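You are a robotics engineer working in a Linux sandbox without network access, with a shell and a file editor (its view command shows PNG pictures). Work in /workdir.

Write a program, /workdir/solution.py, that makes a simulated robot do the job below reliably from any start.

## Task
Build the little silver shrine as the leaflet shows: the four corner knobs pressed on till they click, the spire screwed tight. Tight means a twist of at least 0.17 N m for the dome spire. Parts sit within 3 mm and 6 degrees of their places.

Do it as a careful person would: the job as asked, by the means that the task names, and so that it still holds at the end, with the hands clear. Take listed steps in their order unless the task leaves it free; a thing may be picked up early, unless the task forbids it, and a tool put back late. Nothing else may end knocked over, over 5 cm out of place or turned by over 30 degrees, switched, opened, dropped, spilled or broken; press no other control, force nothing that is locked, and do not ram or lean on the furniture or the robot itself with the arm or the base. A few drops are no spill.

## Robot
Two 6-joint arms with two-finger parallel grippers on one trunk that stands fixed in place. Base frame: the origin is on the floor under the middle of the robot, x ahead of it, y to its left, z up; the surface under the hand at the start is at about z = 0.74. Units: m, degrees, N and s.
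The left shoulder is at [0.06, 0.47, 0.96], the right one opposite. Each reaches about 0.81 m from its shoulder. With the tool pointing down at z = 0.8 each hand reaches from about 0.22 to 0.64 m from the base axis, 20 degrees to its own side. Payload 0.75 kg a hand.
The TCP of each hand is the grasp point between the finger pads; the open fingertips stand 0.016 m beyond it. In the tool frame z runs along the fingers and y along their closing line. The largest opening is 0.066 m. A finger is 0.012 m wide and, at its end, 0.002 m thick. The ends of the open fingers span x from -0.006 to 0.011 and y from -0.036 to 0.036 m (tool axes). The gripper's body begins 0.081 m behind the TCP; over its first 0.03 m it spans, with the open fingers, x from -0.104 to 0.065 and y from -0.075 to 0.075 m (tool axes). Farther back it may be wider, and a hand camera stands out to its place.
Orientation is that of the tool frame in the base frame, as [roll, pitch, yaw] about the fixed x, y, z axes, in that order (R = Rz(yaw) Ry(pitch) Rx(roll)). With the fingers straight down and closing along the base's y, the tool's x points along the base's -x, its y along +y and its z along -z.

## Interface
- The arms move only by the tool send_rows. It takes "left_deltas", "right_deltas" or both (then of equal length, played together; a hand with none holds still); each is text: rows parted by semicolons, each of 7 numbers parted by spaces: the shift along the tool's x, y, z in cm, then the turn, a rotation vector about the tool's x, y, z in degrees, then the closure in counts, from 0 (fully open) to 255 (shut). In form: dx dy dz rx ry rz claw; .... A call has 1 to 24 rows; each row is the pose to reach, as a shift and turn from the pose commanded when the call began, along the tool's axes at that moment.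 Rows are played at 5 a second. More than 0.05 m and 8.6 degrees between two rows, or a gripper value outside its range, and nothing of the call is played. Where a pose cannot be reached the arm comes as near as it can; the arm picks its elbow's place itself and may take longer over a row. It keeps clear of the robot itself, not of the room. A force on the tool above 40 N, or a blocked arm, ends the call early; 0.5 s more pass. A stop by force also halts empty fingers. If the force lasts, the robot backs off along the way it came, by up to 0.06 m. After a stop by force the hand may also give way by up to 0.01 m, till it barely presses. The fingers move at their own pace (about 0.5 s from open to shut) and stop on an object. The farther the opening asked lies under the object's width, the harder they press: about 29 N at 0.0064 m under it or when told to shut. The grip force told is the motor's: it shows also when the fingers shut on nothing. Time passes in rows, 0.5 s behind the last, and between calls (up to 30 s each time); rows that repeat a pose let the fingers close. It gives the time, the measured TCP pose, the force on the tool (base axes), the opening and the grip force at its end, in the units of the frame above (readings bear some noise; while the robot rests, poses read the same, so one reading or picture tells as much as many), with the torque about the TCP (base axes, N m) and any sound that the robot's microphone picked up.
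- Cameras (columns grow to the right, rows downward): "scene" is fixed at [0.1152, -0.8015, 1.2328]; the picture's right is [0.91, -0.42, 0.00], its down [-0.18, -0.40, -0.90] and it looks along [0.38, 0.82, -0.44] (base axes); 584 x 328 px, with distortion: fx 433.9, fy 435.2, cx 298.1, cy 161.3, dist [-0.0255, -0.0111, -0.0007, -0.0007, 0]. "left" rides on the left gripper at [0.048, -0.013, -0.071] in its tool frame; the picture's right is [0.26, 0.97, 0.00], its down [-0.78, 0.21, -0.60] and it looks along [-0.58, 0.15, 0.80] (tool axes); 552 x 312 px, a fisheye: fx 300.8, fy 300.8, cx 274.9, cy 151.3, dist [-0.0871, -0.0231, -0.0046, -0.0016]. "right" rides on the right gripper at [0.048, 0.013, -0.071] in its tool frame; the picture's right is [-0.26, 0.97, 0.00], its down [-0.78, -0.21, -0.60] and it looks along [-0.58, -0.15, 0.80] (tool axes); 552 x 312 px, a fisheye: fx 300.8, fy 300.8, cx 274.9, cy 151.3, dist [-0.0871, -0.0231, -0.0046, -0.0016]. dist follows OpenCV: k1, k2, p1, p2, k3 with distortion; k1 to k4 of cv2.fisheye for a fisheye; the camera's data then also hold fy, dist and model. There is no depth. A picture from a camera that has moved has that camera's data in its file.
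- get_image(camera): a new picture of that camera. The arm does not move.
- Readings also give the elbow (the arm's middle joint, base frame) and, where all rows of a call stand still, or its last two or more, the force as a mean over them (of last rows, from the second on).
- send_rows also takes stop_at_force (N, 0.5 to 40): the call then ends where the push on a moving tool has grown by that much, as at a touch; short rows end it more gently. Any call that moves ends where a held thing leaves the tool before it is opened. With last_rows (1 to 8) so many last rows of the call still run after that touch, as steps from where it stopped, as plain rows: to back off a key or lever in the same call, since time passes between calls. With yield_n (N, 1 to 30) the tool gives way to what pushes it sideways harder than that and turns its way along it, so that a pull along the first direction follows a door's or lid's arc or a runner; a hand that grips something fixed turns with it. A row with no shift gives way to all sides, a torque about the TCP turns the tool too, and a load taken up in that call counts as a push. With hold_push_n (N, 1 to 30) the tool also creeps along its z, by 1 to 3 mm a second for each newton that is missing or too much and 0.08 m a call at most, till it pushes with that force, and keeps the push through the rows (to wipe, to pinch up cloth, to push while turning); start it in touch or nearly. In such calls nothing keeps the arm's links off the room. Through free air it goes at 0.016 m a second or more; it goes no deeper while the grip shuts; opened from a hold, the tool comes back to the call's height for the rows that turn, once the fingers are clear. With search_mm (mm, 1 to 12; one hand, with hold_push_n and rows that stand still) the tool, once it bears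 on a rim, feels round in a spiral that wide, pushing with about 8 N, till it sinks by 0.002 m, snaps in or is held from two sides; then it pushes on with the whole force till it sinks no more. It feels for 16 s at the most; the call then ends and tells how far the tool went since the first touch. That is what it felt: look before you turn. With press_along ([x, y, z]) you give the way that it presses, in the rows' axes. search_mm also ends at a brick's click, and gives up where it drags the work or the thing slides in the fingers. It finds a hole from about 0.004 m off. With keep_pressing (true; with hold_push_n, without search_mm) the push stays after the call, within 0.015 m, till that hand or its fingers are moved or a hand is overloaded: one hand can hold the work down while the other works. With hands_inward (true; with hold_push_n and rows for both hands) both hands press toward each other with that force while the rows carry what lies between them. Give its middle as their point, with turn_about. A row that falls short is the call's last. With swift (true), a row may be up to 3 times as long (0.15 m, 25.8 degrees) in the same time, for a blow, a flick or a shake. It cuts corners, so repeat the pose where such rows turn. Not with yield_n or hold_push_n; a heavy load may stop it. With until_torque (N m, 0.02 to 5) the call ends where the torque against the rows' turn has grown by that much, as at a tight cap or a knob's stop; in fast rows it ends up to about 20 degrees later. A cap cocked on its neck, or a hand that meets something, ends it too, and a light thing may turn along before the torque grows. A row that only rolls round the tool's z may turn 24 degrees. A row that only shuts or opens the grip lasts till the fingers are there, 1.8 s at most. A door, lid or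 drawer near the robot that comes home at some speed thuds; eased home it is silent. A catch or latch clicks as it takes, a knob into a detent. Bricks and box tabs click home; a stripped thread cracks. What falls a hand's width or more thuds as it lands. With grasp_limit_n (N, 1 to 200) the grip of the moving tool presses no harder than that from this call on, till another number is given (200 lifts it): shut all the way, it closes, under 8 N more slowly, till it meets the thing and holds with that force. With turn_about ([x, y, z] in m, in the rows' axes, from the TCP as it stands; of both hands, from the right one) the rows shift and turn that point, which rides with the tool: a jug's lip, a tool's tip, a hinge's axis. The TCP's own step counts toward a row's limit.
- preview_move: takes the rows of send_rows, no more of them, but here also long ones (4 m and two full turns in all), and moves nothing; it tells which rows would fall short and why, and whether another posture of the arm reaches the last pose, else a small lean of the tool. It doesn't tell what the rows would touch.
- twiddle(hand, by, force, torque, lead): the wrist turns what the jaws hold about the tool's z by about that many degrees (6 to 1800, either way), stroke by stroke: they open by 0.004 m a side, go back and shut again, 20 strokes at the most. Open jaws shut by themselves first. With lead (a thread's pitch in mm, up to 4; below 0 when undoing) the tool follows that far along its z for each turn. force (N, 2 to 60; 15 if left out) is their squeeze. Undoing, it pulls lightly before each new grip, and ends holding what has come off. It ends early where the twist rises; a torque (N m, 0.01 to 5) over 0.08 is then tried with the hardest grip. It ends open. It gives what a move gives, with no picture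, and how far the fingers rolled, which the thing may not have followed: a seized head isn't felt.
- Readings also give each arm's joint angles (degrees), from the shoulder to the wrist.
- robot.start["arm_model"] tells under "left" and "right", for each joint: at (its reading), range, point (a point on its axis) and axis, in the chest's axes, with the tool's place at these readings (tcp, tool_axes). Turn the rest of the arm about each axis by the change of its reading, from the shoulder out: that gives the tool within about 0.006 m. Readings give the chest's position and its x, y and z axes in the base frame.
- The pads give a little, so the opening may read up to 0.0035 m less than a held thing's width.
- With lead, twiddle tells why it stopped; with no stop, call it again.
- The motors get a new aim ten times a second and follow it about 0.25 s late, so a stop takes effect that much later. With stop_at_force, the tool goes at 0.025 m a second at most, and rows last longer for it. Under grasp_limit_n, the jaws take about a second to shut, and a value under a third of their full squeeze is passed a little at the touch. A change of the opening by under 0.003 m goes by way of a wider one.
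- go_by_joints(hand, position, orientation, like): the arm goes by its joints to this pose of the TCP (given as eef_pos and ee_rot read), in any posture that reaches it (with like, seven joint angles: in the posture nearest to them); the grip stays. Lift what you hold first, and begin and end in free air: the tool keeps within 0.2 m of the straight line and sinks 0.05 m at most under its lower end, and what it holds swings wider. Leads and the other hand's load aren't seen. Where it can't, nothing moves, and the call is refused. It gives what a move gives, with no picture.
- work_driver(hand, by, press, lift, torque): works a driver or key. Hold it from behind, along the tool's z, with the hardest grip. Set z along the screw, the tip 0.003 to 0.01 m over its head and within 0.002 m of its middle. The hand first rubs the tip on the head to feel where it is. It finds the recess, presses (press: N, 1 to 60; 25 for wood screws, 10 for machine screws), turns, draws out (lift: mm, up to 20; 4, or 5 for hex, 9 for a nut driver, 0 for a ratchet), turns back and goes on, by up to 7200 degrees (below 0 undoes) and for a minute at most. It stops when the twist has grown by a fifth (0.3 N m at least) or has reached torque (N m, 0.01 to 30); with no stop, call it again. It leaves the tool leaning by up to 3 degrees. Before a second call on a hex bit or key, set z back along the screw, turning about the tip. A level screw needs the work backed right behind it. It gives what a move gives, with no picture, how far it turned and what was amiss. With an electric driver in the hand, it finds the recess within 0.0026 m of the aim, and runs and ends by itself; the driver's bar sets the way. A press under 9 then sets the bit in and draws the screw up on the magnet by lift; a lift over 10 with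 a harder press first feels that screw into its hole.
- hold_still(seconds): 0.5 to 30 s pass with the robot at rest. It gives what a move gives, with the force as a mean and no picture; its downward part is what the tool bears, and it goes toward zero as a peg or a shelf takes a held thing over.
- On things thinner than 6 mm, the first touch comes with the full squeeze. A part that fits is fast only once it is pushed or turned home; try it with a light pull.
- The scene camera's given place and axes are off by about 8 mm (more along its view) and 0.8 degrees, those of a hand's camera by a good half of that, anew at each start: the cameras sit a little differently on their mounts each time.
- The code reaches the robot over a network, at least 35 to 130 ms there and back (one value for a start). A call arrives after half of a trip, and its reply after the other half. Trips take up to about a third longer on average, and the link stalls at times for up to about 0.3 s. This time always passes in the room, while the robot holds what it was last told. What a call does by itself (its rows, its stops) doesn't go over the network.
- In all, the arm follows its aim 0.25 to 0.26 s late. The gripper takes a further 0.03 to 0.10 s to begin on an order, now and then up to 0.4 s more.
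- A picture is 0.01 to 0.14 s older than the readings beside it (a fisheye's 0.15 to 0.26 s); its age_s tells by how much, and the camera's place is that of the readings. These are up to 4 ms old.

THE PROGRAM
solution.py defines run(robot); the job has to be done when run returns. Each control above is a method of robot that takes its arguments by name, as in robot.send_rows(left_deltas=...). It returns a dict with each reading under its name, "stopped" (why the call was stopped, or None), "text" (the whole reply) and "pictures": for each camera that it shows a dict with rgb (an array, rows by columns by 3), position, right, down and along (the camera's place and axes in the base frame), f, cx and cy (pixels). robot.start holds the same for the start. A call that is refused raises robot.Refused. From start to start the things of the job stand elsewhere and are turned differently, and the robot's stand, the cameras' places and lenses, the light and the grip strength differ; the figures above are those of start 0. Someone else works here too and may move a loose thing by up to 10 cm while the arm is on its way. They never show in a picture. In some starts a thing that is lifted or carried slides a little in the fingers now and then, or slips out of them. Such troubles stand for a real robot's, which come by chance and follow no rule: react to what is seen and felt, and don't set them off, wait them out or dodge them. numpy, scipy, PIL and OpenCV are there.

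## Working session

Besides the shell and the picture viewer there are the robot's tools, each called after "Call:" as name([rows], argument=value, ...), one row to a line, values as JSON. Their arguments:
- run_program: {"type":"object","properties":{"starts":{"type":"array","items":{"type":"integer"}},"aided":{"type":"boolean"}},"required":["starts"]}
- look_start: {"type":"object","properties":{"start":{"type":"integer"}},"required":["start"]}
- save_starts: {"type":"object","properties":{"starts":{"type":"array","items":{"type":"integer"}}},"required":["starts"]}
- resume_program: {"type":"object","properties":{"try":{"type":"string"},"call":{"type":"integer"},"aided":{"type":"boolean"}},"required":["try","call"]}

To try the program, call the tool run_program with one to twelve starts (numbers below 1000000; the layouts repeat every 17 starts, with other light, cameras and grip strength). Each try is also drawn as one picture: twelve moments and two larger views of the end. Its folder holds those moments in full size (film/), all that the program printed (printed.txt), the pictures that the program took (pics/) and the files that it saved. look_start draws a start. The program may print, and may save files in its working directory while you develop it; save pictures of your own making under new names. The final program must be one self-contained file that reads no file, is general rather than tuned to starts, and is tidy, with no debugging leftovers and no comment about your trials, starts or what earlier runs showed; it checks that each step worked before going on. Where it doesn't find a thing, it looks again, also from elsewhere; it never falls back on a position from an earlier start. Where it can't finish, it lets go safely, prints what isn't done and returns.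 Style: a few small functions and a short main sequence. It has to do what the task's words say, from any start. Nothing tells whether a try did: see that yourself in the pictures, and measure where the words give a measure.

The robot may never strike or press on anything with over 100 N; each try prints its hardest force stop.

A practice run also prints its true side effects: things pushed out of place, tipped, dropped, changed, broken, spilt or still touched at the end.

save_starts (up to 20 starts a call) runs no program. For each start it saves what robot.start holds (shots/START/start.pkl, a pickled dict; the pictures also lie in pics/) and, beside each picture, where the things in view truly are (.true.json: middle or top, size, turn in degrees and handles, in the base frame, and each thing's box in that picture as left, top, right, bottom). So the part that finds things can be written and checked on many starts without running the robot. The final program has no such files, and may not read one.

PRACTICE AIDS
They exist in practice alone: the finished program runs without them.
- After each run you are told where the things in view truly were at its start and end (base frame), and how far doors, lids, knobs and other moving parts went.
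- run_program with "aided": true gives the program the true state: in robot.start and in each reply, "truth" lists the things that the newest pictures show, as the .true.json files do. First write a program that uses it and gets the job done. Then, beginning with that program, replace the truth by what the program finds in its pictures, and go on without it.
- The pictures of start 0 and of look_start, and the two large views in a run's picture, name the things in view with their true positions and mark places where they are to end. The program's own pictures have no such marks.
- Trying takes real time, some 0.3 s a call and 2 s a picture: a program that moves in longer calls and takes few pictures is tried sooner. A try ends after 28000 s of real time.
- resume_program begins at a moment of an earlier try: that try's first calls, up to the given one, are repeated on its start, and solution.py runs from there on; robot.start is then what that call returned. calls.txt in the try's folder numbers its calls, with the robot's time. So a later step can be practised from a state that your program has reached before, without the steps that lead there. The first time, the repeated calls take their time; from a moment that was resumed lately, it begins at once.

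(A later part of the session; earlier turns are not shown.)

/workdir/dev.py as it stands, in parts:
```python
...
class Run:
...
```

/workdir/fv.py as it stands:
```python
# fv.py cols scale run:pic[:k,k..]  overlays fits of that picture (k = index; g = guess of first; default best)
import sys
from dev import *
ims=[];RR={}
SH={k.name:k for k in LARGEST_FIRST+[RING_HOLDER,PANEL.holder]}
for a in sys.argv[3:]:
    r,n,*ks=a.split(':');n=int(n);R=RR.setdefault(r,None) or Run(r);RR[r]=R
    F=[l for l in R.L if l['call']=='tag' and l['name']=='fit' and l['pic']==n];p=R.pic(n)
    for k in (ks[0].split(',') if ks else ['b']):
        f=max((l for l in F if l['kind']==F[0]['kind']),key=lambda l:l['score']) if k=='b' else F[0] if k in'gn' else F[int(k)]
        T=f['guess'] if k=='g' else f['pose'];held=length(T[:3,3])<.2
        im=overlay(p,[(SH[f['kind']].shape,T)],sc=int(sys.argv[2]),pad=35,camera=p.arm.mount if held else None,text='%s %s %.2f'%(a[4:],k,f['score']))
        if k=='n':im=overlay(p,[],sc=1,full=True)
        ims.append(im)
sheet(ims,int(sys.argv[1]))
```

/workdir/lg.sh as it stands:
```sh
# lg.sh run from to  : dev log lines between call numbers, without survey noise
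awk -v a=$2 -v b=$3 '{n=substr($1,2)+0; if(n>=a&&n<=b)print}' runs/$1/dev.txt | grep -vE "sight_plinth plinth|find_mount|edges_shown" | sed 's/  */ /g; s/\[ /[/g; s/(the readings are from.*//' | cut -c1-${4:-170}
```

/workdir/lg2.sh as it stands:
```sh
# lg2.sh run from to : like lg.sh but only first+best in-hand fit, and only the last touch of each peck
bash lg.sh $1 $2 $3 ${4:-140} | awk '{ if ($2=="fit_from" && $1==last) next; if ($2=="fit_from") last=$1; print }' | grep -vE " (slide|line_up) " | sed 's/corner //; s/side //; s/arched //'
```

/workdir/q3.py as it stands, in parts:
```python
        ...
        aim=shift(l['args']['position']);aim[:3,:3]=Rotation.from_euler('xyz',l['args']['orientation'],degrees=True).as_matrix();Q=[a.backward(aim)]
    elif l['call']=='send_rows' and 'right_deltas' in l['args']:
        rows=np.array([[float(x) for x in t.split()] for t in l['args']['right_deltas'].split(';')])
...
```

```bash
cd /workdir; bash lg2.sh 016_start16 345 372 | cut -c1-150; python3 q3.py 016_start16 362 369; bash lg2.sh 016_start16 606 730 | grep -vE "dip|feel_down|held at|^\[[0-9]+\] (pillar|panel|rail|knob|lotus|left|right)" | cut -c1-150
```

```text
[348] see_base plinth 0.57 0.46 [-0.07 -0.02 1.04 -0.39 -0.94 0.31]
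[348] see_built pillar 0.20 1.00 [0.29 -0.71 0.17 0.9 -0.43 0.08]
[350] see_base plinth 0.54 0.48 [0.82 -0.36 0.91 -0.36 0.12 -0.13]
[350] see_built pillar 0.53 0.89 [-0.18 0.13 -1.04 0.52 0.06 -0.1 ]
[350] seated [0.341, -0.165, 0.836] TRUE [0.341, -0.162, 0.834] y-120.0 t0 TRUE [0.407, -0.162, 0.771] y136.0 t0
[350] == roof right onto plinth from [540. 21. 752.] to [400. -172. 877.] cost 11.6 skew 0 lean 31/31 t=564 cpu 1
[352] see_base plinth 0.00 0.00 [-2.32 0.36 -0.51 0.01 0.05 -0.11]
[354] fit_from roof 0.64 0.64 [1.42 -2.5 -1.02 0.75 -0.47 -1.2 ]
[354] loose [0.541, 0.018, 0.785] TRUE [0.541, 0.027, 0.787] y15.0 t0
[364] shut 51.2 [0.59 0.8 1.55 0.68 -0.13 -0.26] [-4.2 -4.2 -0.1]
[366] heave [1.08 0.71 18.59 -1.02 0.96 -0.13] [6.3 5.1 -3.6] open 51.2
[366] lifted [1.79 1.93 21.66 -0.4 0.91 -0.3 ]
[367] fit_from roof 0.62 0.52 [0.77 -0.12 0.42 0.38 1.04 -0.52]
[367] held at [2.79 0.03 10.62] open 51.2
[368] # send_rows stopped in row 9 (right hand): the arm was blocked; the commanded pose is now the measured one []
[368] !! in set_in Trouble('the right arm was stopped: stopped in row 9 (right hand): the arm was blocked; the commanded pose is now the mea
[368] LET GO
[371] # send_rows stopped in row 10 (right hand): the arm was blocked; the commanded pose is now the measured one []
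362 2 q 46.1 61.8 48.1 0.8 35.0 2.9 | lag 0.0 0.3 0.6 0.1 0.0 0.1 | 538.2 16.0 775.2 | F -4.0 -2.6 4.3 w66.1  
363 4 q 46.1 61.8 47.8 1.1 35.3 2.9 | lag -0.0 2.0 0.0 0.2 0.5 0.0 | 538.5 16.6 776.6 | F -5.8 -6.1 -0.7 w66.1  
364 3 q 46.1 61.8 47.8 1.0 35.1 3.1 | lag -0.0 2.0 0.0 0.1 0.3 0.2 | 539.1 16.9 776.8 | F -4.2 -4.2 -0.1 w51.2  
365 4 q 46.0 61.7 47.7 1.1 35.4 2.9 | lag -0.0 1.8 0.3 0.1 0.6 -0.2 | 539.0 16.9 778.3 | F -9.4 -10.1 0.2 w51.2  
366 10 q 46.1 61.5 43.9 1.0 40.8 3.0 | lag 0.0 1.9 0.5 -0.1 -0.1 0.2 | 540.5 18.0 796.9 | F 6.3 5.1 -3.6 w51.2  
368 24 q 46.0 60.4 38.3 1.6 52.2 2.6 | lag -3.4 25.4 -21.2 13.7 -5.1 -32.1 | 533.8 12.7 828.8 | F 5.0 5.9 -0.3 w51.2 stopped in row 9  
369 1 q 46.0 60.4 38.1 1.6 52.3 2.6 | lag -0.0 1.9 0.2 0.0 0.3 -0.0 | 534.3 12.8 829.8 | F 5.7 5.7 -1.5 w51.2  
[609] see_base roof 0.95 0.34 [0.87 0.59 0.09 0.09 -0.21 0.16]
[609] see_built dome 0.27 0.80 [0.56 -0.04 -0.63 -0.1 0.1 -0.03]
[611] see_base roof 0.76 0.45 [0.19 1.03 1.97 0.15 -0.21 -0.16]
[611] see_built dome 0.32 0.96 [0.39 -0.16 -0.42 0.03 0.04 0.08]
[613] see_base roof 0.70 0.49 [0.31 -0.63 0.36 0.01 -0.23 0.08]
[613] see_built dome 0.48 0.94 [-0.52 0.09 -0.07 -0.08 0.31 -0.16]
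[613] seated [0.401, -0.173, 0.918] TRUE [0.402, -0.168, 0.915] y140.0 t0 TRUE [0.407, -0.162, 0.771] y136.0 t0
[613] == spire left down from [292. 109. 740.] to [372. -20. 752.] cost 3.0 skew 0 lean 8/8 t=1014 cpu 7
[616] fit_from spire 0.89 1.00 [0.85 -0.85 0.38 0.72 0.08 0.36]
[616] loose [0.293, 0.108, 0.765] TRUE [0.291, 0.111, 0.765] y-178.0 t0
[624] shut 23.1 [1.54 -0.95 -1.41 0.29 0.45 0.17] [1. -1.2 -0.1]
[626] lifted [1.71 -1.76 26.29 0.09 0.36 -0.04]
[627] fit_from spire 0.85 0.62 [0.41 0.2 -0.87 0.39 -0.75 -0.07]
[629] fit_from spire 0.84 0.62 [0.1 -0. 0.31 0.25 0.56 -0.08]
[635] == spire right onto roof from [371. -16. 752.] to [401. -173. 940.] cost 2.1 skew 0 lean 0/0 t=1056 cpu 1
[639] fit_from spire 0.72 1.00 [-0.3 -2.08 -1.24 0.21 -0.08 0. ]
[639] loose [0.371, -0.018, 0.776] TRUE [0.372, -0.013, 0.777] y167.0 t0
[649] shut 24.0 [-1.47 -1.72 -2.75 -0.74 1.02 0.06] [-4. -6.4 -0.5]
[651] lifted [-0.95 0.56 25.93 -0.66 1.16 -0.02]
[652] fit_from spire 0.84 0.66 [-0.44 -0.33 0.83 -0.18 -0.56 -0. ]
[654] fit_from spire 0.76 0.65 [-0.06 -0.03 0.09 0.05 -0.17 -0.04]
[654] see_base roof 0.99 0.20 [-0.72 0.33 -2.11 -0.01 0.01 0.12]
[656] fit_from spire 0.81 0.66 [-0.07 -0.03 0.11 0.02 0.09 0.01]
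[656] see_base roof 0.96 0.21 [0.01 -0.31 -0.49 -0. -0.01 -0.16]
[656] start [-0.08 0.1 16.21] [0.18 0. 0.15] [-2.3 -2.1 -1.2]
[659] lean [1.32 -0.33 -1.47] [-0.51 1.12 0.09] [-3.6 -2.6 7.9]
[659] sink True
[663] see_base roof 1.00 0.34 [0.44 1.12 -0.03 0.1 -0.16 -0.18]
[663] see_built spire 0.62 1.00 [0.88 -0.72 -1.68 0.29 0.12 -0.17]
[663] seated [0.401, -0.172, 0.963] TRUE [0.402, -0.167, 0.963] y108.0 t0 TRUE [0.407, -0.162, 0.771] y136.0 t0
[663] == screw t=1103
[665] roll 87.7 [401.93 -172.91 975.37] [7.1 5. 1.5] [-0.16 0.15 0.03] open 40.9 {}
[667] centre_on_spire spire 0.49 1.00 [0.1 -2.25 -1.53 0.31 -0.32 0.06]
[668] roll -87.4 [400.85 -173. 976.61] [0. -0.2 -2.4] [-0.05 0.04 0.01] open 40.9 {}
[670] centre_on_spire spire 0.36 1.00 [-1.09 -0.47 -1.08 0.01 0. 0.03]
[670] !! in screw_tight Trouble('the spire is not on its stud')
[670] LET GO
[714] STOCK t=1189 cpu 6 16 board [305.5 -522. 619. 112.5] easel [0.03 640.07]
[714] plinth [0.407, -0.165, 0.771] tilt 0 yaw 135 built
[714] roof [0.401, -0.171, 0.91] tilt 0 yaw 135 built
[714] dome [0.401, -0.171, 0.915] tilt 0 yaw -45 built
[714] spire [0.401, -0.172, 0.963] tilt 0 yaw -75 built
[714] == screw t=1189
[718] roll 87.5 [401.04 -173.39 977.47] [-4.1 -4.1 -3.3] [0.13 -0.2 0.05] open 40.9 {}
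[720] centre_on_spire spire 0.44 1.00 [0.07 -2.24 -1.55 0.21 -0.06 0.02]
[721] roll -88.0 [400.85 -172.89 978.26] [-4. -4.5 -3.2] [0.09 -0.13 0. ] open 40.9 {}
[723] centre_on_spire spire 0.36 1.00 [-1.2 0.17 -1.51 0.03 0.05 0.03]
[723] !! in screw_tight Trouble('the spire is not on its stud')
[723] LET GO
[725] END t=1211
```

```bash
cd /workdir; export OMP_NUM_THREADS=1; python3 fv.py 4 4 016_start16:667:0 016_start16:670:0 016_start16:609:1 016_start16:348:1; python3 - <<'E'
import pickle,numpy as np
from dev import *
R=Run('016_start16');a=R.arms['right']
prev=None
for l in R.L:
    if l['call']=='send_rows' and l['n'] in(366,368,371):
        print(l['n'],l['reply']['time_s'],l['reply']['text'][:200].replace('\n',' '))
        if l['n']>366:print(';'.join(' '.join('%.1f'%float(x) for x in r.split()[:6]) for r in l['args']['right_deltas'].split(';')[:12]))
E
python3 q3.py 016_start16 368 368 1 | head -14
```

```text
366 589.8 time_s: 589.8 left_eef_pos: [0.266, 0.4234, 1.0569] left_ee_rot: [180.0, -0.9, -174.6] left_contact_force: [-0.3, 0.0, 0.8] left_wrist_torque: [-0.03, 0.0, -0.01] left_gripper_width: 0.066 left_grasp_
368 592.5 time_s: 592.5 left_eef_pos: [0.266, 0.4234, 1.0569] left_ee_rot: [180.0, -0.9, -174.6] left_contact_force: [0.7, 1.1, 0.5] left_wrist_torque: [-0.04, 0.0, 0.05] left_gripper_width: 0.066 left_grasp_fo
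-0.9 0.1 -1.1 -0.1 -0.5 -0.0;-1.8 0.2 -2.2 -0.1 -1.0 -0.0;-2.6 0.2 -3.3 -0.2 -1.5 -0.1;-3.4 0.3 -4.4 -0.2 -2.0 -0.1;-4.3 0.4 -5.8 -0.3 -2.0 -0.2;-5.2 0.5 -7.3 -0.3 -2.0 -0.2;-7.0 0.7 -10.2 -0.5 -1.9 -0.4;-7.7 0.8 -11.7 -0.5 -1.9 -0.5;-8.3 0.9 -13.3 -0.5 -1.9 -0.5;-7.9 0.8 -13.4 0.2 -1.2 1.0;-7.4 0.8 -13.5 0.9 -0.6 2.5;-7.0 0.8 -13.6 1.6 0.0 4.0
371 601.3 time_s: 601.3 left_eef_pos: [0.266, 0.4234, 1.0569] left_ee_rot: [180.0, -0.9, -174.6] left_contact_force: [0.7, -0.2, -0.6] left_wrist_torque: [-0.01, -0.01, 0.02] left_gripper_width: 0.066 left_gras
-0.3 0.0 -0.9 0.0 -0.1 -0.0;-0.7 0.1 -1.9 0.0 -0.2 -0.0;-1.0 0.1 -2.8 0.0 -0.3 -0.0;-1.3 0.1 -3.7 0.0 -0.4 -0.1;-1.7 0.2 -4.7 -0.0 -0.7 -0.1;-2.2 0.2 -5.7 -0.0 -0.9 -0.2;-2.6 0.3 -6.7 -0.1 -1.2 -0.3;-3.0 0.4 -8.1 -0.1 -1.1 -0.4;-3.4 0.4 -9.4 -0.1 -1.1 -0.4;-2.1 -1.9 -9.2 2.0 1.5 6.6;-1.2 -4.0 -9.4 4.0 3.3 13.2;-0.2 -6.0 -9.7 6.2 4.9 19.9
        aim 46.1 58.5 43.1 1.2 41.8 2.8
        aim 46.1 57.3 42.8 1.2 42.7 2.8
        aim 46.1 56.2 42.5 1.2 43.7 2.8
        aim 46.1 55.1 42.2 1.2 44.6 2.8
        aim 46.1 54.0 41.0 1.3 46.8 2.7
        aim 46.1 53.0 39.8 1.3 49.1 2.7
        aim 46.1 51.8 35.5 1.3 54.6 2.6
        aim 46.1 50.7 34.5 1.4 56.7 2.5
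        aim 46.1 49.6 33.4 1.4 58.9 2.5
        aim 46.3 48.6 35.3 0.4 58.7 4.7
        aim 46.5 47.6 37.2 -0.5 58.6 6.9
        aim 46.8 46.6 39.0 -1.5 58.4 9.1
368 24 q 46.0 60.4 38.3 1.6 52.2 2.6 | lag -3.4 25.4 -21.2 13.7 -5.1 -32.1 | 533.8 12.7 828.8 | F 5.0 5.9 -0.3 w51.2 stopped in row 9  
```

View /workdir/v/a.png

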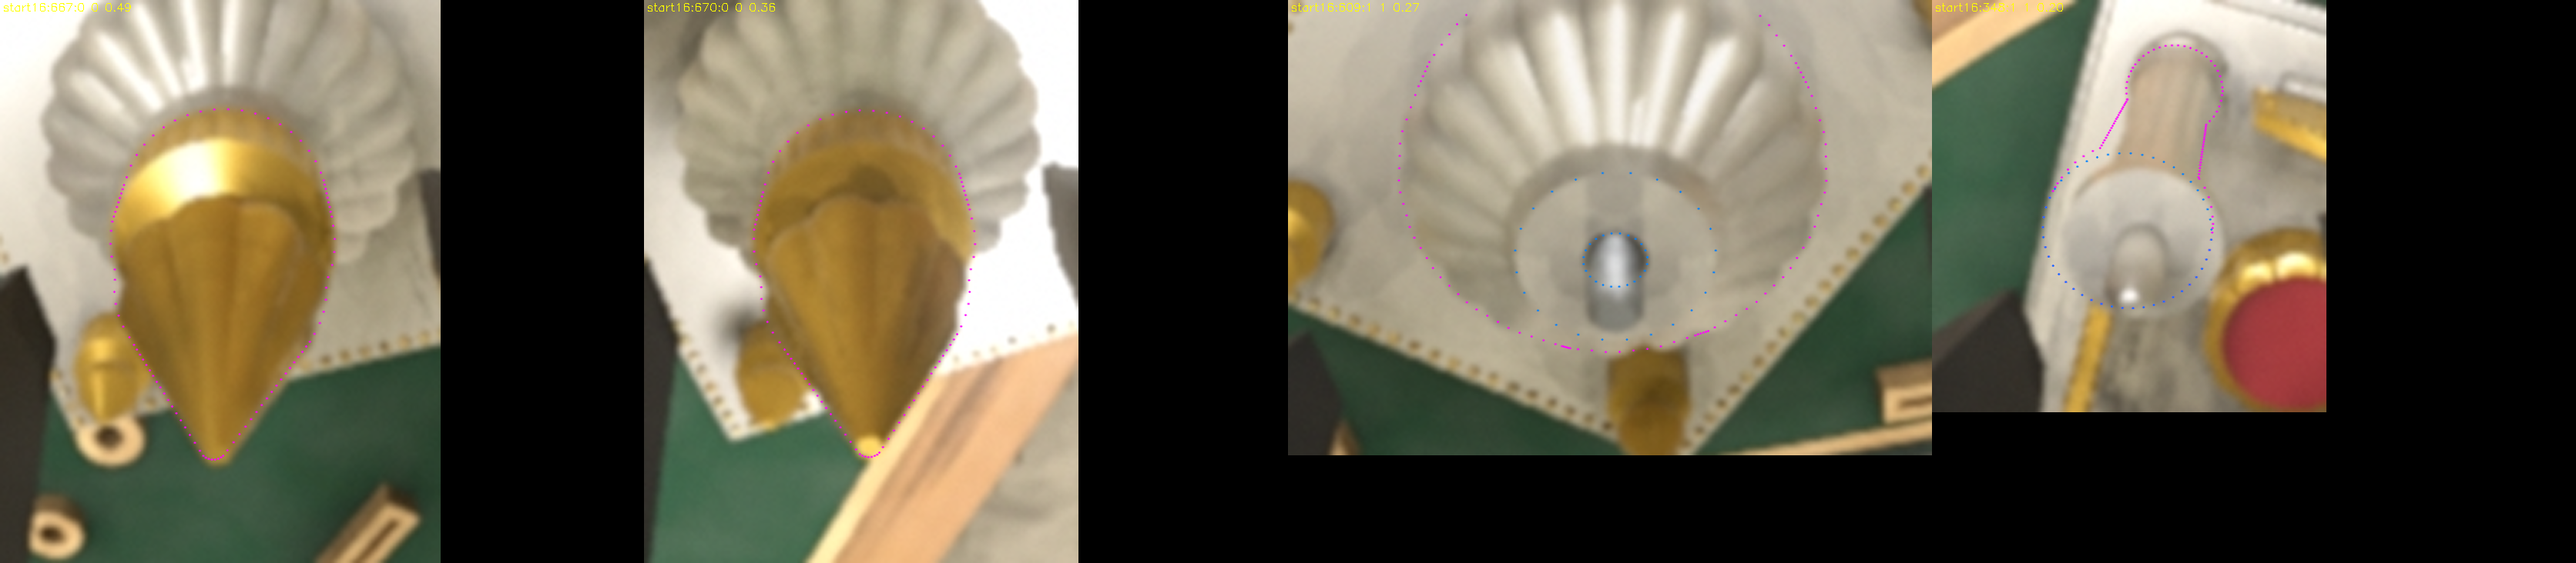

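```bash
cd /workdir; wc -l src/*.py; cat src/a_geometry.py src/b_shapes.py src/c_vision.py
```

```text
   96 src/a_geometry.py
   81 src/b_shapes.py
  191 src/c_vision.py
  229 src/d_arm.py
   99 src/e_parts.py
   35 src/f_calibration.py
  101 src/g_bench.py
  235 src/h_planning.py
  148 src/i_recognition.py
  107 src/j_survey.py
  317 src/k_handling.py
   55 src/l_main.py
 1694 total
"""Builds the little silver shrine with two arms, guided by the hand cameras."""
from collections import namedtuple
from contextlib import suppress
from itertools import chain
from math import acos, atan2, cos, hypot, sin

import cv2
import numpy as np
from scipy.optimize import least_squares
from scipy.spatial import ConvexHull, cKDTree
from scipy.spatial.transform import Rotation

MM = 1e-3
DEG = np.pi / 180
X, Y, Z = np.eye(3)
TRAY_TOP = 0.752
TABLE_TOP = 0.740


class Trouble(Exception):
    """A step did not work."""


# ---------------------------------------------------------------- geometry
# A pose is a 4 x 4 matrix. Lengths are in m, except in the parts' drawings (mm).

def turn(vector):
    pose = np.eye(4)
    pose[:3, :3] = cv2.Rodrigues(np.asarray(vector, float))[0]
    return pose


def shift(vector):
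    pose = np.eye(4)
    pose[:3, 3] = vector
    return pose


def turn_of(pose):
    return Rotation.from_matrix(pose[:3, :3]).as_rotvec()


def inverse(pose):
    return np.linalg.inv(pose)


def apply(pose, points):
    return points @ pose[:3, :3].T + pose[:3, 3]


def length(vectors):
    return np.linalg.norm(vectors, axis=-1)


def unit(vectors):
    return vectors / (length(vectors)[..., None] + 1e-12)


def nudge(pose, step):
    """The pose shifted by step[:3] and turned about its origin by step[3:]."""
    moved = turn(step[3:]) @ pose
    moved[:3, 3] = pose[:3, 3] + step[:3]
    return moved


def step_to(start, goal):
    """The step that nudges start onto goal."""
    return np.r_[goal[:3, 3] - start[:3, 3], turn_of(goal @ inverse(start))]


def pointing_down(yaw, lean=0.0, toward=0.0):
    """A tool orientation whose fingertips lean out in the compass direction toward."""
    axis = np.array([np.sin(toward), -np.cos(toward), 0])
    return turn(lean * axis) @ turn(yaw * Z) @ turn(np.pi * Y)


def backed(tool, distance):
    return tool @ shift(-distance * Z)


def raised(pose, height):
    return shift(height * Z) @ pose


def righted(pose, share=0.0):
    """The pose turned about its origin till only that share of its z axis's tilt is left."""
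    axis = np.cross(pose[:3, 2], np.sign(pose[2, 2]) * Z)
    return nudge(pose, np.r_[0, 0, 0, (1 - share) * np.arcsin(min(1, length(axis))) * unit(axis)])


def slack(*spreads, about=None, pose=None):
    """How far a pose may be off: three shifts (mm) and three turns (degrees), the turns about a point if one is given."""
    lever = np.eye(6)
    if about is not None:
        lever[:3, 3:] = np.cross(np.eye(3), pose[:3, 3] - about).T
    return lever @ np.diag((np.array(spreads) * np.repeat([MM, DEG], 3)) ** 2) @ lever.T

# ------------------------------------------------------------------ shapes

def ring(radius, z, x=0, y=0, corners=24):
    angles = np.arange(corners) * 2 * np.pi / corners
    return np.c_[x + radius * np.cos(angles), y + radius * np.sin(angles), np.full(corners, z)]


def rectangle(half_x, half_y, z, x=0, y=0):
    return np.array([[-1, -1, 0], [1, -1, 0], [1, 1, 0], [-1, 1, 0]]) * [half_x, half_y, 0] + [x, y, z]


def block(half_x, half_y, low, high, x=0, y=0):
    return np.vstack([rectangle(half_x, half_y, z, x, y) for z in (low, high)])


def lathe(*profile, x=0, y=0):
    return np.vstack([ring(radius, z, x, y) for radius, z in profile])


def plate(half_thickness, *profile):
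    return np.array([[side * half, face * half_thickness, z]
                     for half, z in profile for side in (-1, 1) for face in (-1, 1)])


def hull_edges(points):
    """The edges of a convex solid, each with the normals of its two faces."""
    hull = ConvexHull(points)
    normals = hull.equations[:, :3]
    for face, corners in enumerate(hull.simplices):
        for corner, other in enumerate(hull.neighbors[face]):
            if other > face and normals[face] @ normals[other] < 0.99999:
                yield *points[np.delete(corners, corner)], normals[face], normals[other]


class Shape:
    """Convex solids, and marks on their top faces, sampled along their edges."""

    def __init__(self, colour, solids, marks=(), spacing=1.5, creases=False):
        self.colour, self.spacing, self.creases = colour, spacing, creases
        self.solids = [np.asarray(points, float) * MM for points in solids]
        self.planes = [np.unique(ConvexHull(points).equations.round(6), axis=0) for points in self.solids]
        edges = [(*edge, False) for points in self.solids for edge in hull_edges(points)]
        edges += [(a * MM, b * MM, Z, Z, True) for loop in marks for a, b in zip(loop, np.roll(loop, 1, 0))]
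        samples = []
        for a, b, first, second, mark in edges:
            span = length(b - a) / (spacing * MM)
            count = max(1, round(span))
            for share in (np.arange(count) + 0.5) / count:
                sharp = mark or (creases and first @ second < 0.85)
                samples.append((a + share * (b - a), unit(b - a), first, second, sharp, span / count))
        self.points, self.along, self.first, self.second, self.sharp, self.weight = map(np.array, zip(*samples))
        self.cloud = self.points[np.unique((self.points / (3 * MM)).round(), axis=0, return_index=True)[1]]

    def gap(self, points):
        """How far, at least, each point is from the shape; below zero, it is inside."""
        return np.min([(planes[:, :3] @ points.T + planes[:, 3:]).max(0) for planes in self.planes], 0)

    def crossing(self, eye, points):
        """Which sight lines meet the shape before their point, and which behind it."""
        before, behind = np.zeros((2, len(points)), bool)
        for planes in self.planes:
            height = points @ planes[:, :3].T + planes[:, 3] + 0.1 * MM
            slope = (eye - points) @ planes[:, :3].T + 1e-15
            reach = -height / slope
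            enter = np.where(slope < 0, reach, -np.inf).max(1)
            leave = np.where(slope > 0, reach, 1).min(1)
            before |= np.maximum(enter, 0) < leave
            behind |= enter < np.minimum(leave, 0)
        return before, behind

    def edges_seen(self, eye):
        """The samples that show as edges from the eye, and which of them are outline."""
        sight = eye - self.points
        first, second = (sight * self.first).sum(1) > 0, (sight * self.second).sum(1) > 0
        index = np.flatnonzero((first != second) | (self.sharp & first))
        hidden, backed = self.crossing(eye, self.points[index])
        outline = (first != second)[index] & ~backed
        keep = ~hidden & (outline | self.sharp[index] | self.creases)
        return index[keep], outline[keep]


# ------------------------------------------------------------------ vision

def nominal_mount(sign):
    """A hand camera's pose in its tool's frame."""
    axes = np.array([[-0.2565 * sign, 0.9665, 0], [-0.7758, -0.2058 * sign, -0.5965], [-0.5765, -0.153 * sign, 0.8026]])
    pose = shift([0.048, 0.013 * sign, -0.071])
    pose[:3, :3] = Rotation.from_matrix(axes.T).as_matrix()
    return pose


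# Sections of a finger in the tool's frame (mm): z, lowest x, highest x, and y from the pad's plane, inner and outer.
FINGER = np.array([[16, -1.8, 8.1, 0.1, 1.9], [-32, -19.2, 17.6, 4.9, 23], [-62, -30, 28, 5, 42]])


def finger_corners(opening, side, sections=FINGER):
    return np.array([[x * MM, side * (opening / 2 + y * MM), z * MM]
                     for z, *rest in sections for x in rest[:2] for y in rest[2:]])


def ramp(values, start, end):
    return np.clip((values - start) / (end - start), 0, 1).astype(np.float32)


def sample(image, pixels):
    flat = pixels.reshape(len(pixels), -1, 2).astype(np.float32)
    values = cv2.remap(image, flat, None, cv2.INTER_LINEAR, borderMode=cv2.BORDER_REPLICATE)
    return values.reshape(pixels.shape[:-1] + image.shape[2:])


class Picture:
    """A hand camera's picture, with where it was taken and what its pixels are made of."""

    def __init__(self, data, arm):
        self.data, self.arm, self.q, self.opening = data, arm, arm.q, arm.opening
        self.focal = np.array([data["f"], data["fy"]])
        self.centre = np.array([data["cx"], data["cy"]])
        self.distortion = np.r_[data["dist"][::-1], 1]
        self.rgb = np.asarray(data["rgb"], np.float32)
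        self.size = np.array(self.rgb.shape[1::-1])
        self.free = self.beside_fingers()
        self.made_of = self.materials()

    @property
    def pose(self):
        return self.arm.true_pose(self.q) @ self.arm.mount

    def project(self, points):
        """The pixels of points given in the camera's frame."""
        radius = length(points[..., :2]) + 1e-12
        angle = np.minimum(np.arctan2(radius, points[..., 2]), 1.25)
        scale = angle * np.polyval(self.distortion, angle ** 2) / radius
        return points[..., :2] * scale[..., None] * self.focal + self.centre

    def rays(self, pixels):
        """The sight lines of pixels, in the camera's frame."""
        plane = (pixels - self.centre) / self.focal
        angles = np.linspace(0, 1.25, 200)
        angle = np.interp(length(plane), angles * np.polyval(self.distortion, angles ** 2), angles)[..., None]
        return np.concatenate([np.sin(angle) * unit(plane), np.cos(angle)], -1)

    def finger_pixels(self, sections):
        covered = np.zeros(self.rgb.shape[:2], np.uint8)
        for side in (-1, 1):
            for pair in zip(sections, sections[1:]):
                corners = apply(inverse(self.arm.mount), finger_corners(self.opening, side, pair))
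                hull = cv2.convexHull((corners[:, :2] / corners[:, 2:].clip(0.004)).astype(np.float32))[:, 0]
                loop = np.vstack([np.linspace(a, b, 12) for a, b in zip(hull, np.roll(hull, -1, 0))])
                cv2.fillPoly(covered, [self.project(np.c_[loop, np.ones(len(loop))]).round().astype(np.int32)], 1)
        return covered

    def beside_fingers(self):
        """One where the picture shows the room, zero on the fingers and around the lens's circle."""
        free = 1 - cv2.dilate(self.finger_pixels(FINGER), np.ones((7, 7), np.uint8))
        free &= cv2.circle(np.zeros_like(free), self.centre.round().astype(int).tolist(), 268, 1, -1)
        return cv2.copyMakeBorder(free[3:-3, 3:-3], 3, 3, 3, 3, cv2.BORDER_CONSTANT).astype(np.float32)

    def materials(self):
        """How much each pixel looks like each material, with the grey fingers as white balance."""
        smooth = cv2.GaussianBlur(self.rgb, (0, 0), 0.7)
        logs = np.log(smooth + 6)
        warm, yellow, bright = logs[..., 0] - logs[..., 1], logs[..., 1] - logs[..., 2], smooth.max(2)
        fingers = (self.finger_pixels(FINGER[:2]) > 0) & (bright < 80) & (warm > -0.1)
        if fingers.sum() > 500:
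            warm, yellow = warm - np.median(warm[fingers]), yellow - np.median(yellow[fingers])
        gold = ramp(yellow, 0.36, 0.62) * ramp(warm, -0.16, -0.04)
        tint = warm + 0.5 * yellow
        grey = np.maximum(ramp(tint, -0.19, -0.11) * ramp(tint, 0.24, 0.14), ramp(smooth.min(2), 205, 230))
        return {"gold": np.maximum(gold, ramp(warm, 0.42, 0.6)), "silver": grey * ramp(bright, 35, 60),
                "wood": ramp(tint, 0.05, 0.2) * (1 - gold), "felt": ramp(warm, -0.2, -0.3), "dark": ramp(bright, 95, 60)}


class Trace:
    """The edges that a shape at a pose should show in a picture."""

    def __init__(self, picture, camera, shape, pose, screens=(), masked=True):
        self.picture, self.shape, self.view = picture, shape, inverse(camera)
        index, self.outline = shape.edges_seen(apply(inverse(pose), camera[:3, 3]))
        self.points = apply(pose, shape.points[index])
        self.pixels = self.project(self.points)
        along = self.project(self.points + 0.1 * MM * shape.along[index] @ pose[:3, :3].T) - self.pixels
        outward = self.project(self.points + 0.1 * MM * (shape.first + shape.second)[index] @ pose[:3, :3].T)
        self.normals = unit(along[:, ::-1] * [1, -1])
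        self.normals *= np.where(((outward - self.pixels) * self.normals).sum(1) < 0, -1, 1)[:, None]
        self.weight = np.minimum(length(along) * 10 * shape.spacing * shape.weight[index] / 3, 1)
        self.whole = self.weight.sum() + 1e-9
        if len(index):
            inside = ((self.pixels > 3) & (self.pixels < picture.size - 4)).all(1)
            self.weight *= inside * (sample(picture.free, self.pixels) if masked else 1)
        for screen, place in screens:
            self.weight *= ~screen.crossing(apply(inverse(place), camera[:3, 3]), apply(inverse(place), self.points))[0]
        keep = self.weight > 0
        self.points, self.pixels, self.normals, self.outline, self.weight = (
            values[keep] for values in (self.points, self.pixels, self.normals, self.outline, self.weight))

    def project(self, points):
        return self.picture.project(apply(self.view, points))

    def matches(self, spread):
        """How far out along each normal the picture has the edge (pixels), and how clear it is."""
        steps = np.arange(-np.ceil(2.5 * spread) - 3, np.ceil(2.5 * spread) + 3.1, 0.5)
        line = self.pixels[:, None] + steps[:, None] * self.normals[:, None]
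        across = self.normals[:, None, ::-1] * [1, -1]
        colours = sum(sample(self.picture.rgb, line + side * across) for side in (-1, 0, 1)) / 3
        material = sample(self.picture.made_of[self.shape.colour], line)
        slope = length(colours[:, 6:-4] - colours[:, 4:-6])
        inner, outer = material[:, :-10], material[:, 10:]
        fitting = np.where(self.outline[:, None], (0.15 + inner) * (1.3 - outer) / 1.5, 0.5)
        fitting *= np.where(self.outline[:, None] & (self.shape.colour == "gold"), inner > outer + 0.2, 1)
        clearness = (slope ** 2 / (slope ** 2 + 10 ** 2) * fitting)[:, 1:-1]
        peak = (slope[:, 1:-1] >= slope[:, :-2]) & (slope[:, 1:-1] > slope[:, 2:])
        score = peak * clearness * slope[:, 1:-1] ** 0.3 * np.exp(-0.5 * (steps[6:-6] / spread) ** 2)
        rows, best = np.arange(len(score)), score.argmax(1)
        before, top, after = (slope[rows, best + k] for k in range(3))
        offset = steps[6 + best] + 0.25 * (before - after) / np.minimum(before - 2 * top + after, -1e-6)
        return offset, np.minimum(2 * clearness[rows, best], 1) * (score[rows, best] > 0)

    def best_shift(self, reach):
        """The sideways step (pixels) at which the outline best parts the material from the rest."""
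        every = np.flatnonzero(self.outline)[::1 + self.outline.sum() // 120]
        if len(every) < 4:
            return np.zeros(2), 0
        steps = np.linspace(-reach, reach, 2 * min(int(reach / 1.5) + 1, 16) + 1)
        shifts = np.stack(np.meshgrid(steps, steps), -1).reshape(-1, 2)
        gap = max(2, steps[1] - steps[0])
        material = cv2.GaussianBlur(self.picture.made_of[self.shape.colour], (0, 0), gap / 2)
        places = self.pixels[every] + shifts[:, None]
        contrast = sample(material, places - gap * self.normals[every]) - sample(material, places + gap * self.normals[every])
        scores = (contrast * sample(self.picture.free, places)) @ self.weight[every] / self.weight[every].sum()
        best = np.argmax(scores - 0.05 * (length(shifts) / reach) ** 2)
        return shifts[best], scores[best]

    def jacobian(self, origin):
        """How the edges move along their normals as the shape is nudged."""
        motions = [step[:3] + np.cross(step[3:], self.points - origin) for step in np.eye(6)]
        return np.stack([((self.project(self.points + 1e-5 * motion) - self.pixels) * self.normals).sum(1) / 1e-5
                         for motion in motions], 1)


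class Fit:
    """A pose that lays a shape's edges on a picture's.

    covariance tells how far the pose may be from the guess; reach is how many pixels aside the shape
    is sought first. score is the share of edges found, seen the share in view.
    """

    def __init__(self, picture, shape, guess, covariance, reach=0, camera=None, spreads=(4, 3, 2, 1.3, 1.1), **options):
        camera = picture.pose if camera is None else camera
        prior = np.linalg.inv(covariance)
        self.pose, self.score, self.seen, self.information = guess, 0, 0, prior
        for count, spread in enumerate(((reach,) if reach else ()) + tuple(spreads)):
            trace = Trace(picture, camera, shape, self.pose, **options)
            if len(trace.points) < 6:
                self.score = self.seen = 0
                return
            if reach and count == 0:
                offset, clearness, spread = trace.normals @ trace.best_shift(reach)[0], 1, 3
            else:
                offset, clearness = trace.matches(spread)
            jacobian, pull = trace.jacobian(self.pose[:3, 3]), prior @ step_to(self.pose, guess)
            step = np.zeros(6)
            for again in range(4):
                miss = offset - jacobian @ step
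                outlier = (miss / (0.6 * spread)) ** 2 * (again > 0)
                weighted = jacobian.T * (trace.weight * clearness / (1 + outlier) ** 2 / spread ** 2)
                self.information = weighted @ jacobian + prior
                step = np.linalg.solve(self.information, weighted @ offset + pull)
            self.pose = nudge(self.pose, step)
        self.score = trace.weight @ (clearness * (abs(miss) < 0.9)) / trace.weight.sum()
        self.seen = trace.weight.sum() / trace.whole
```

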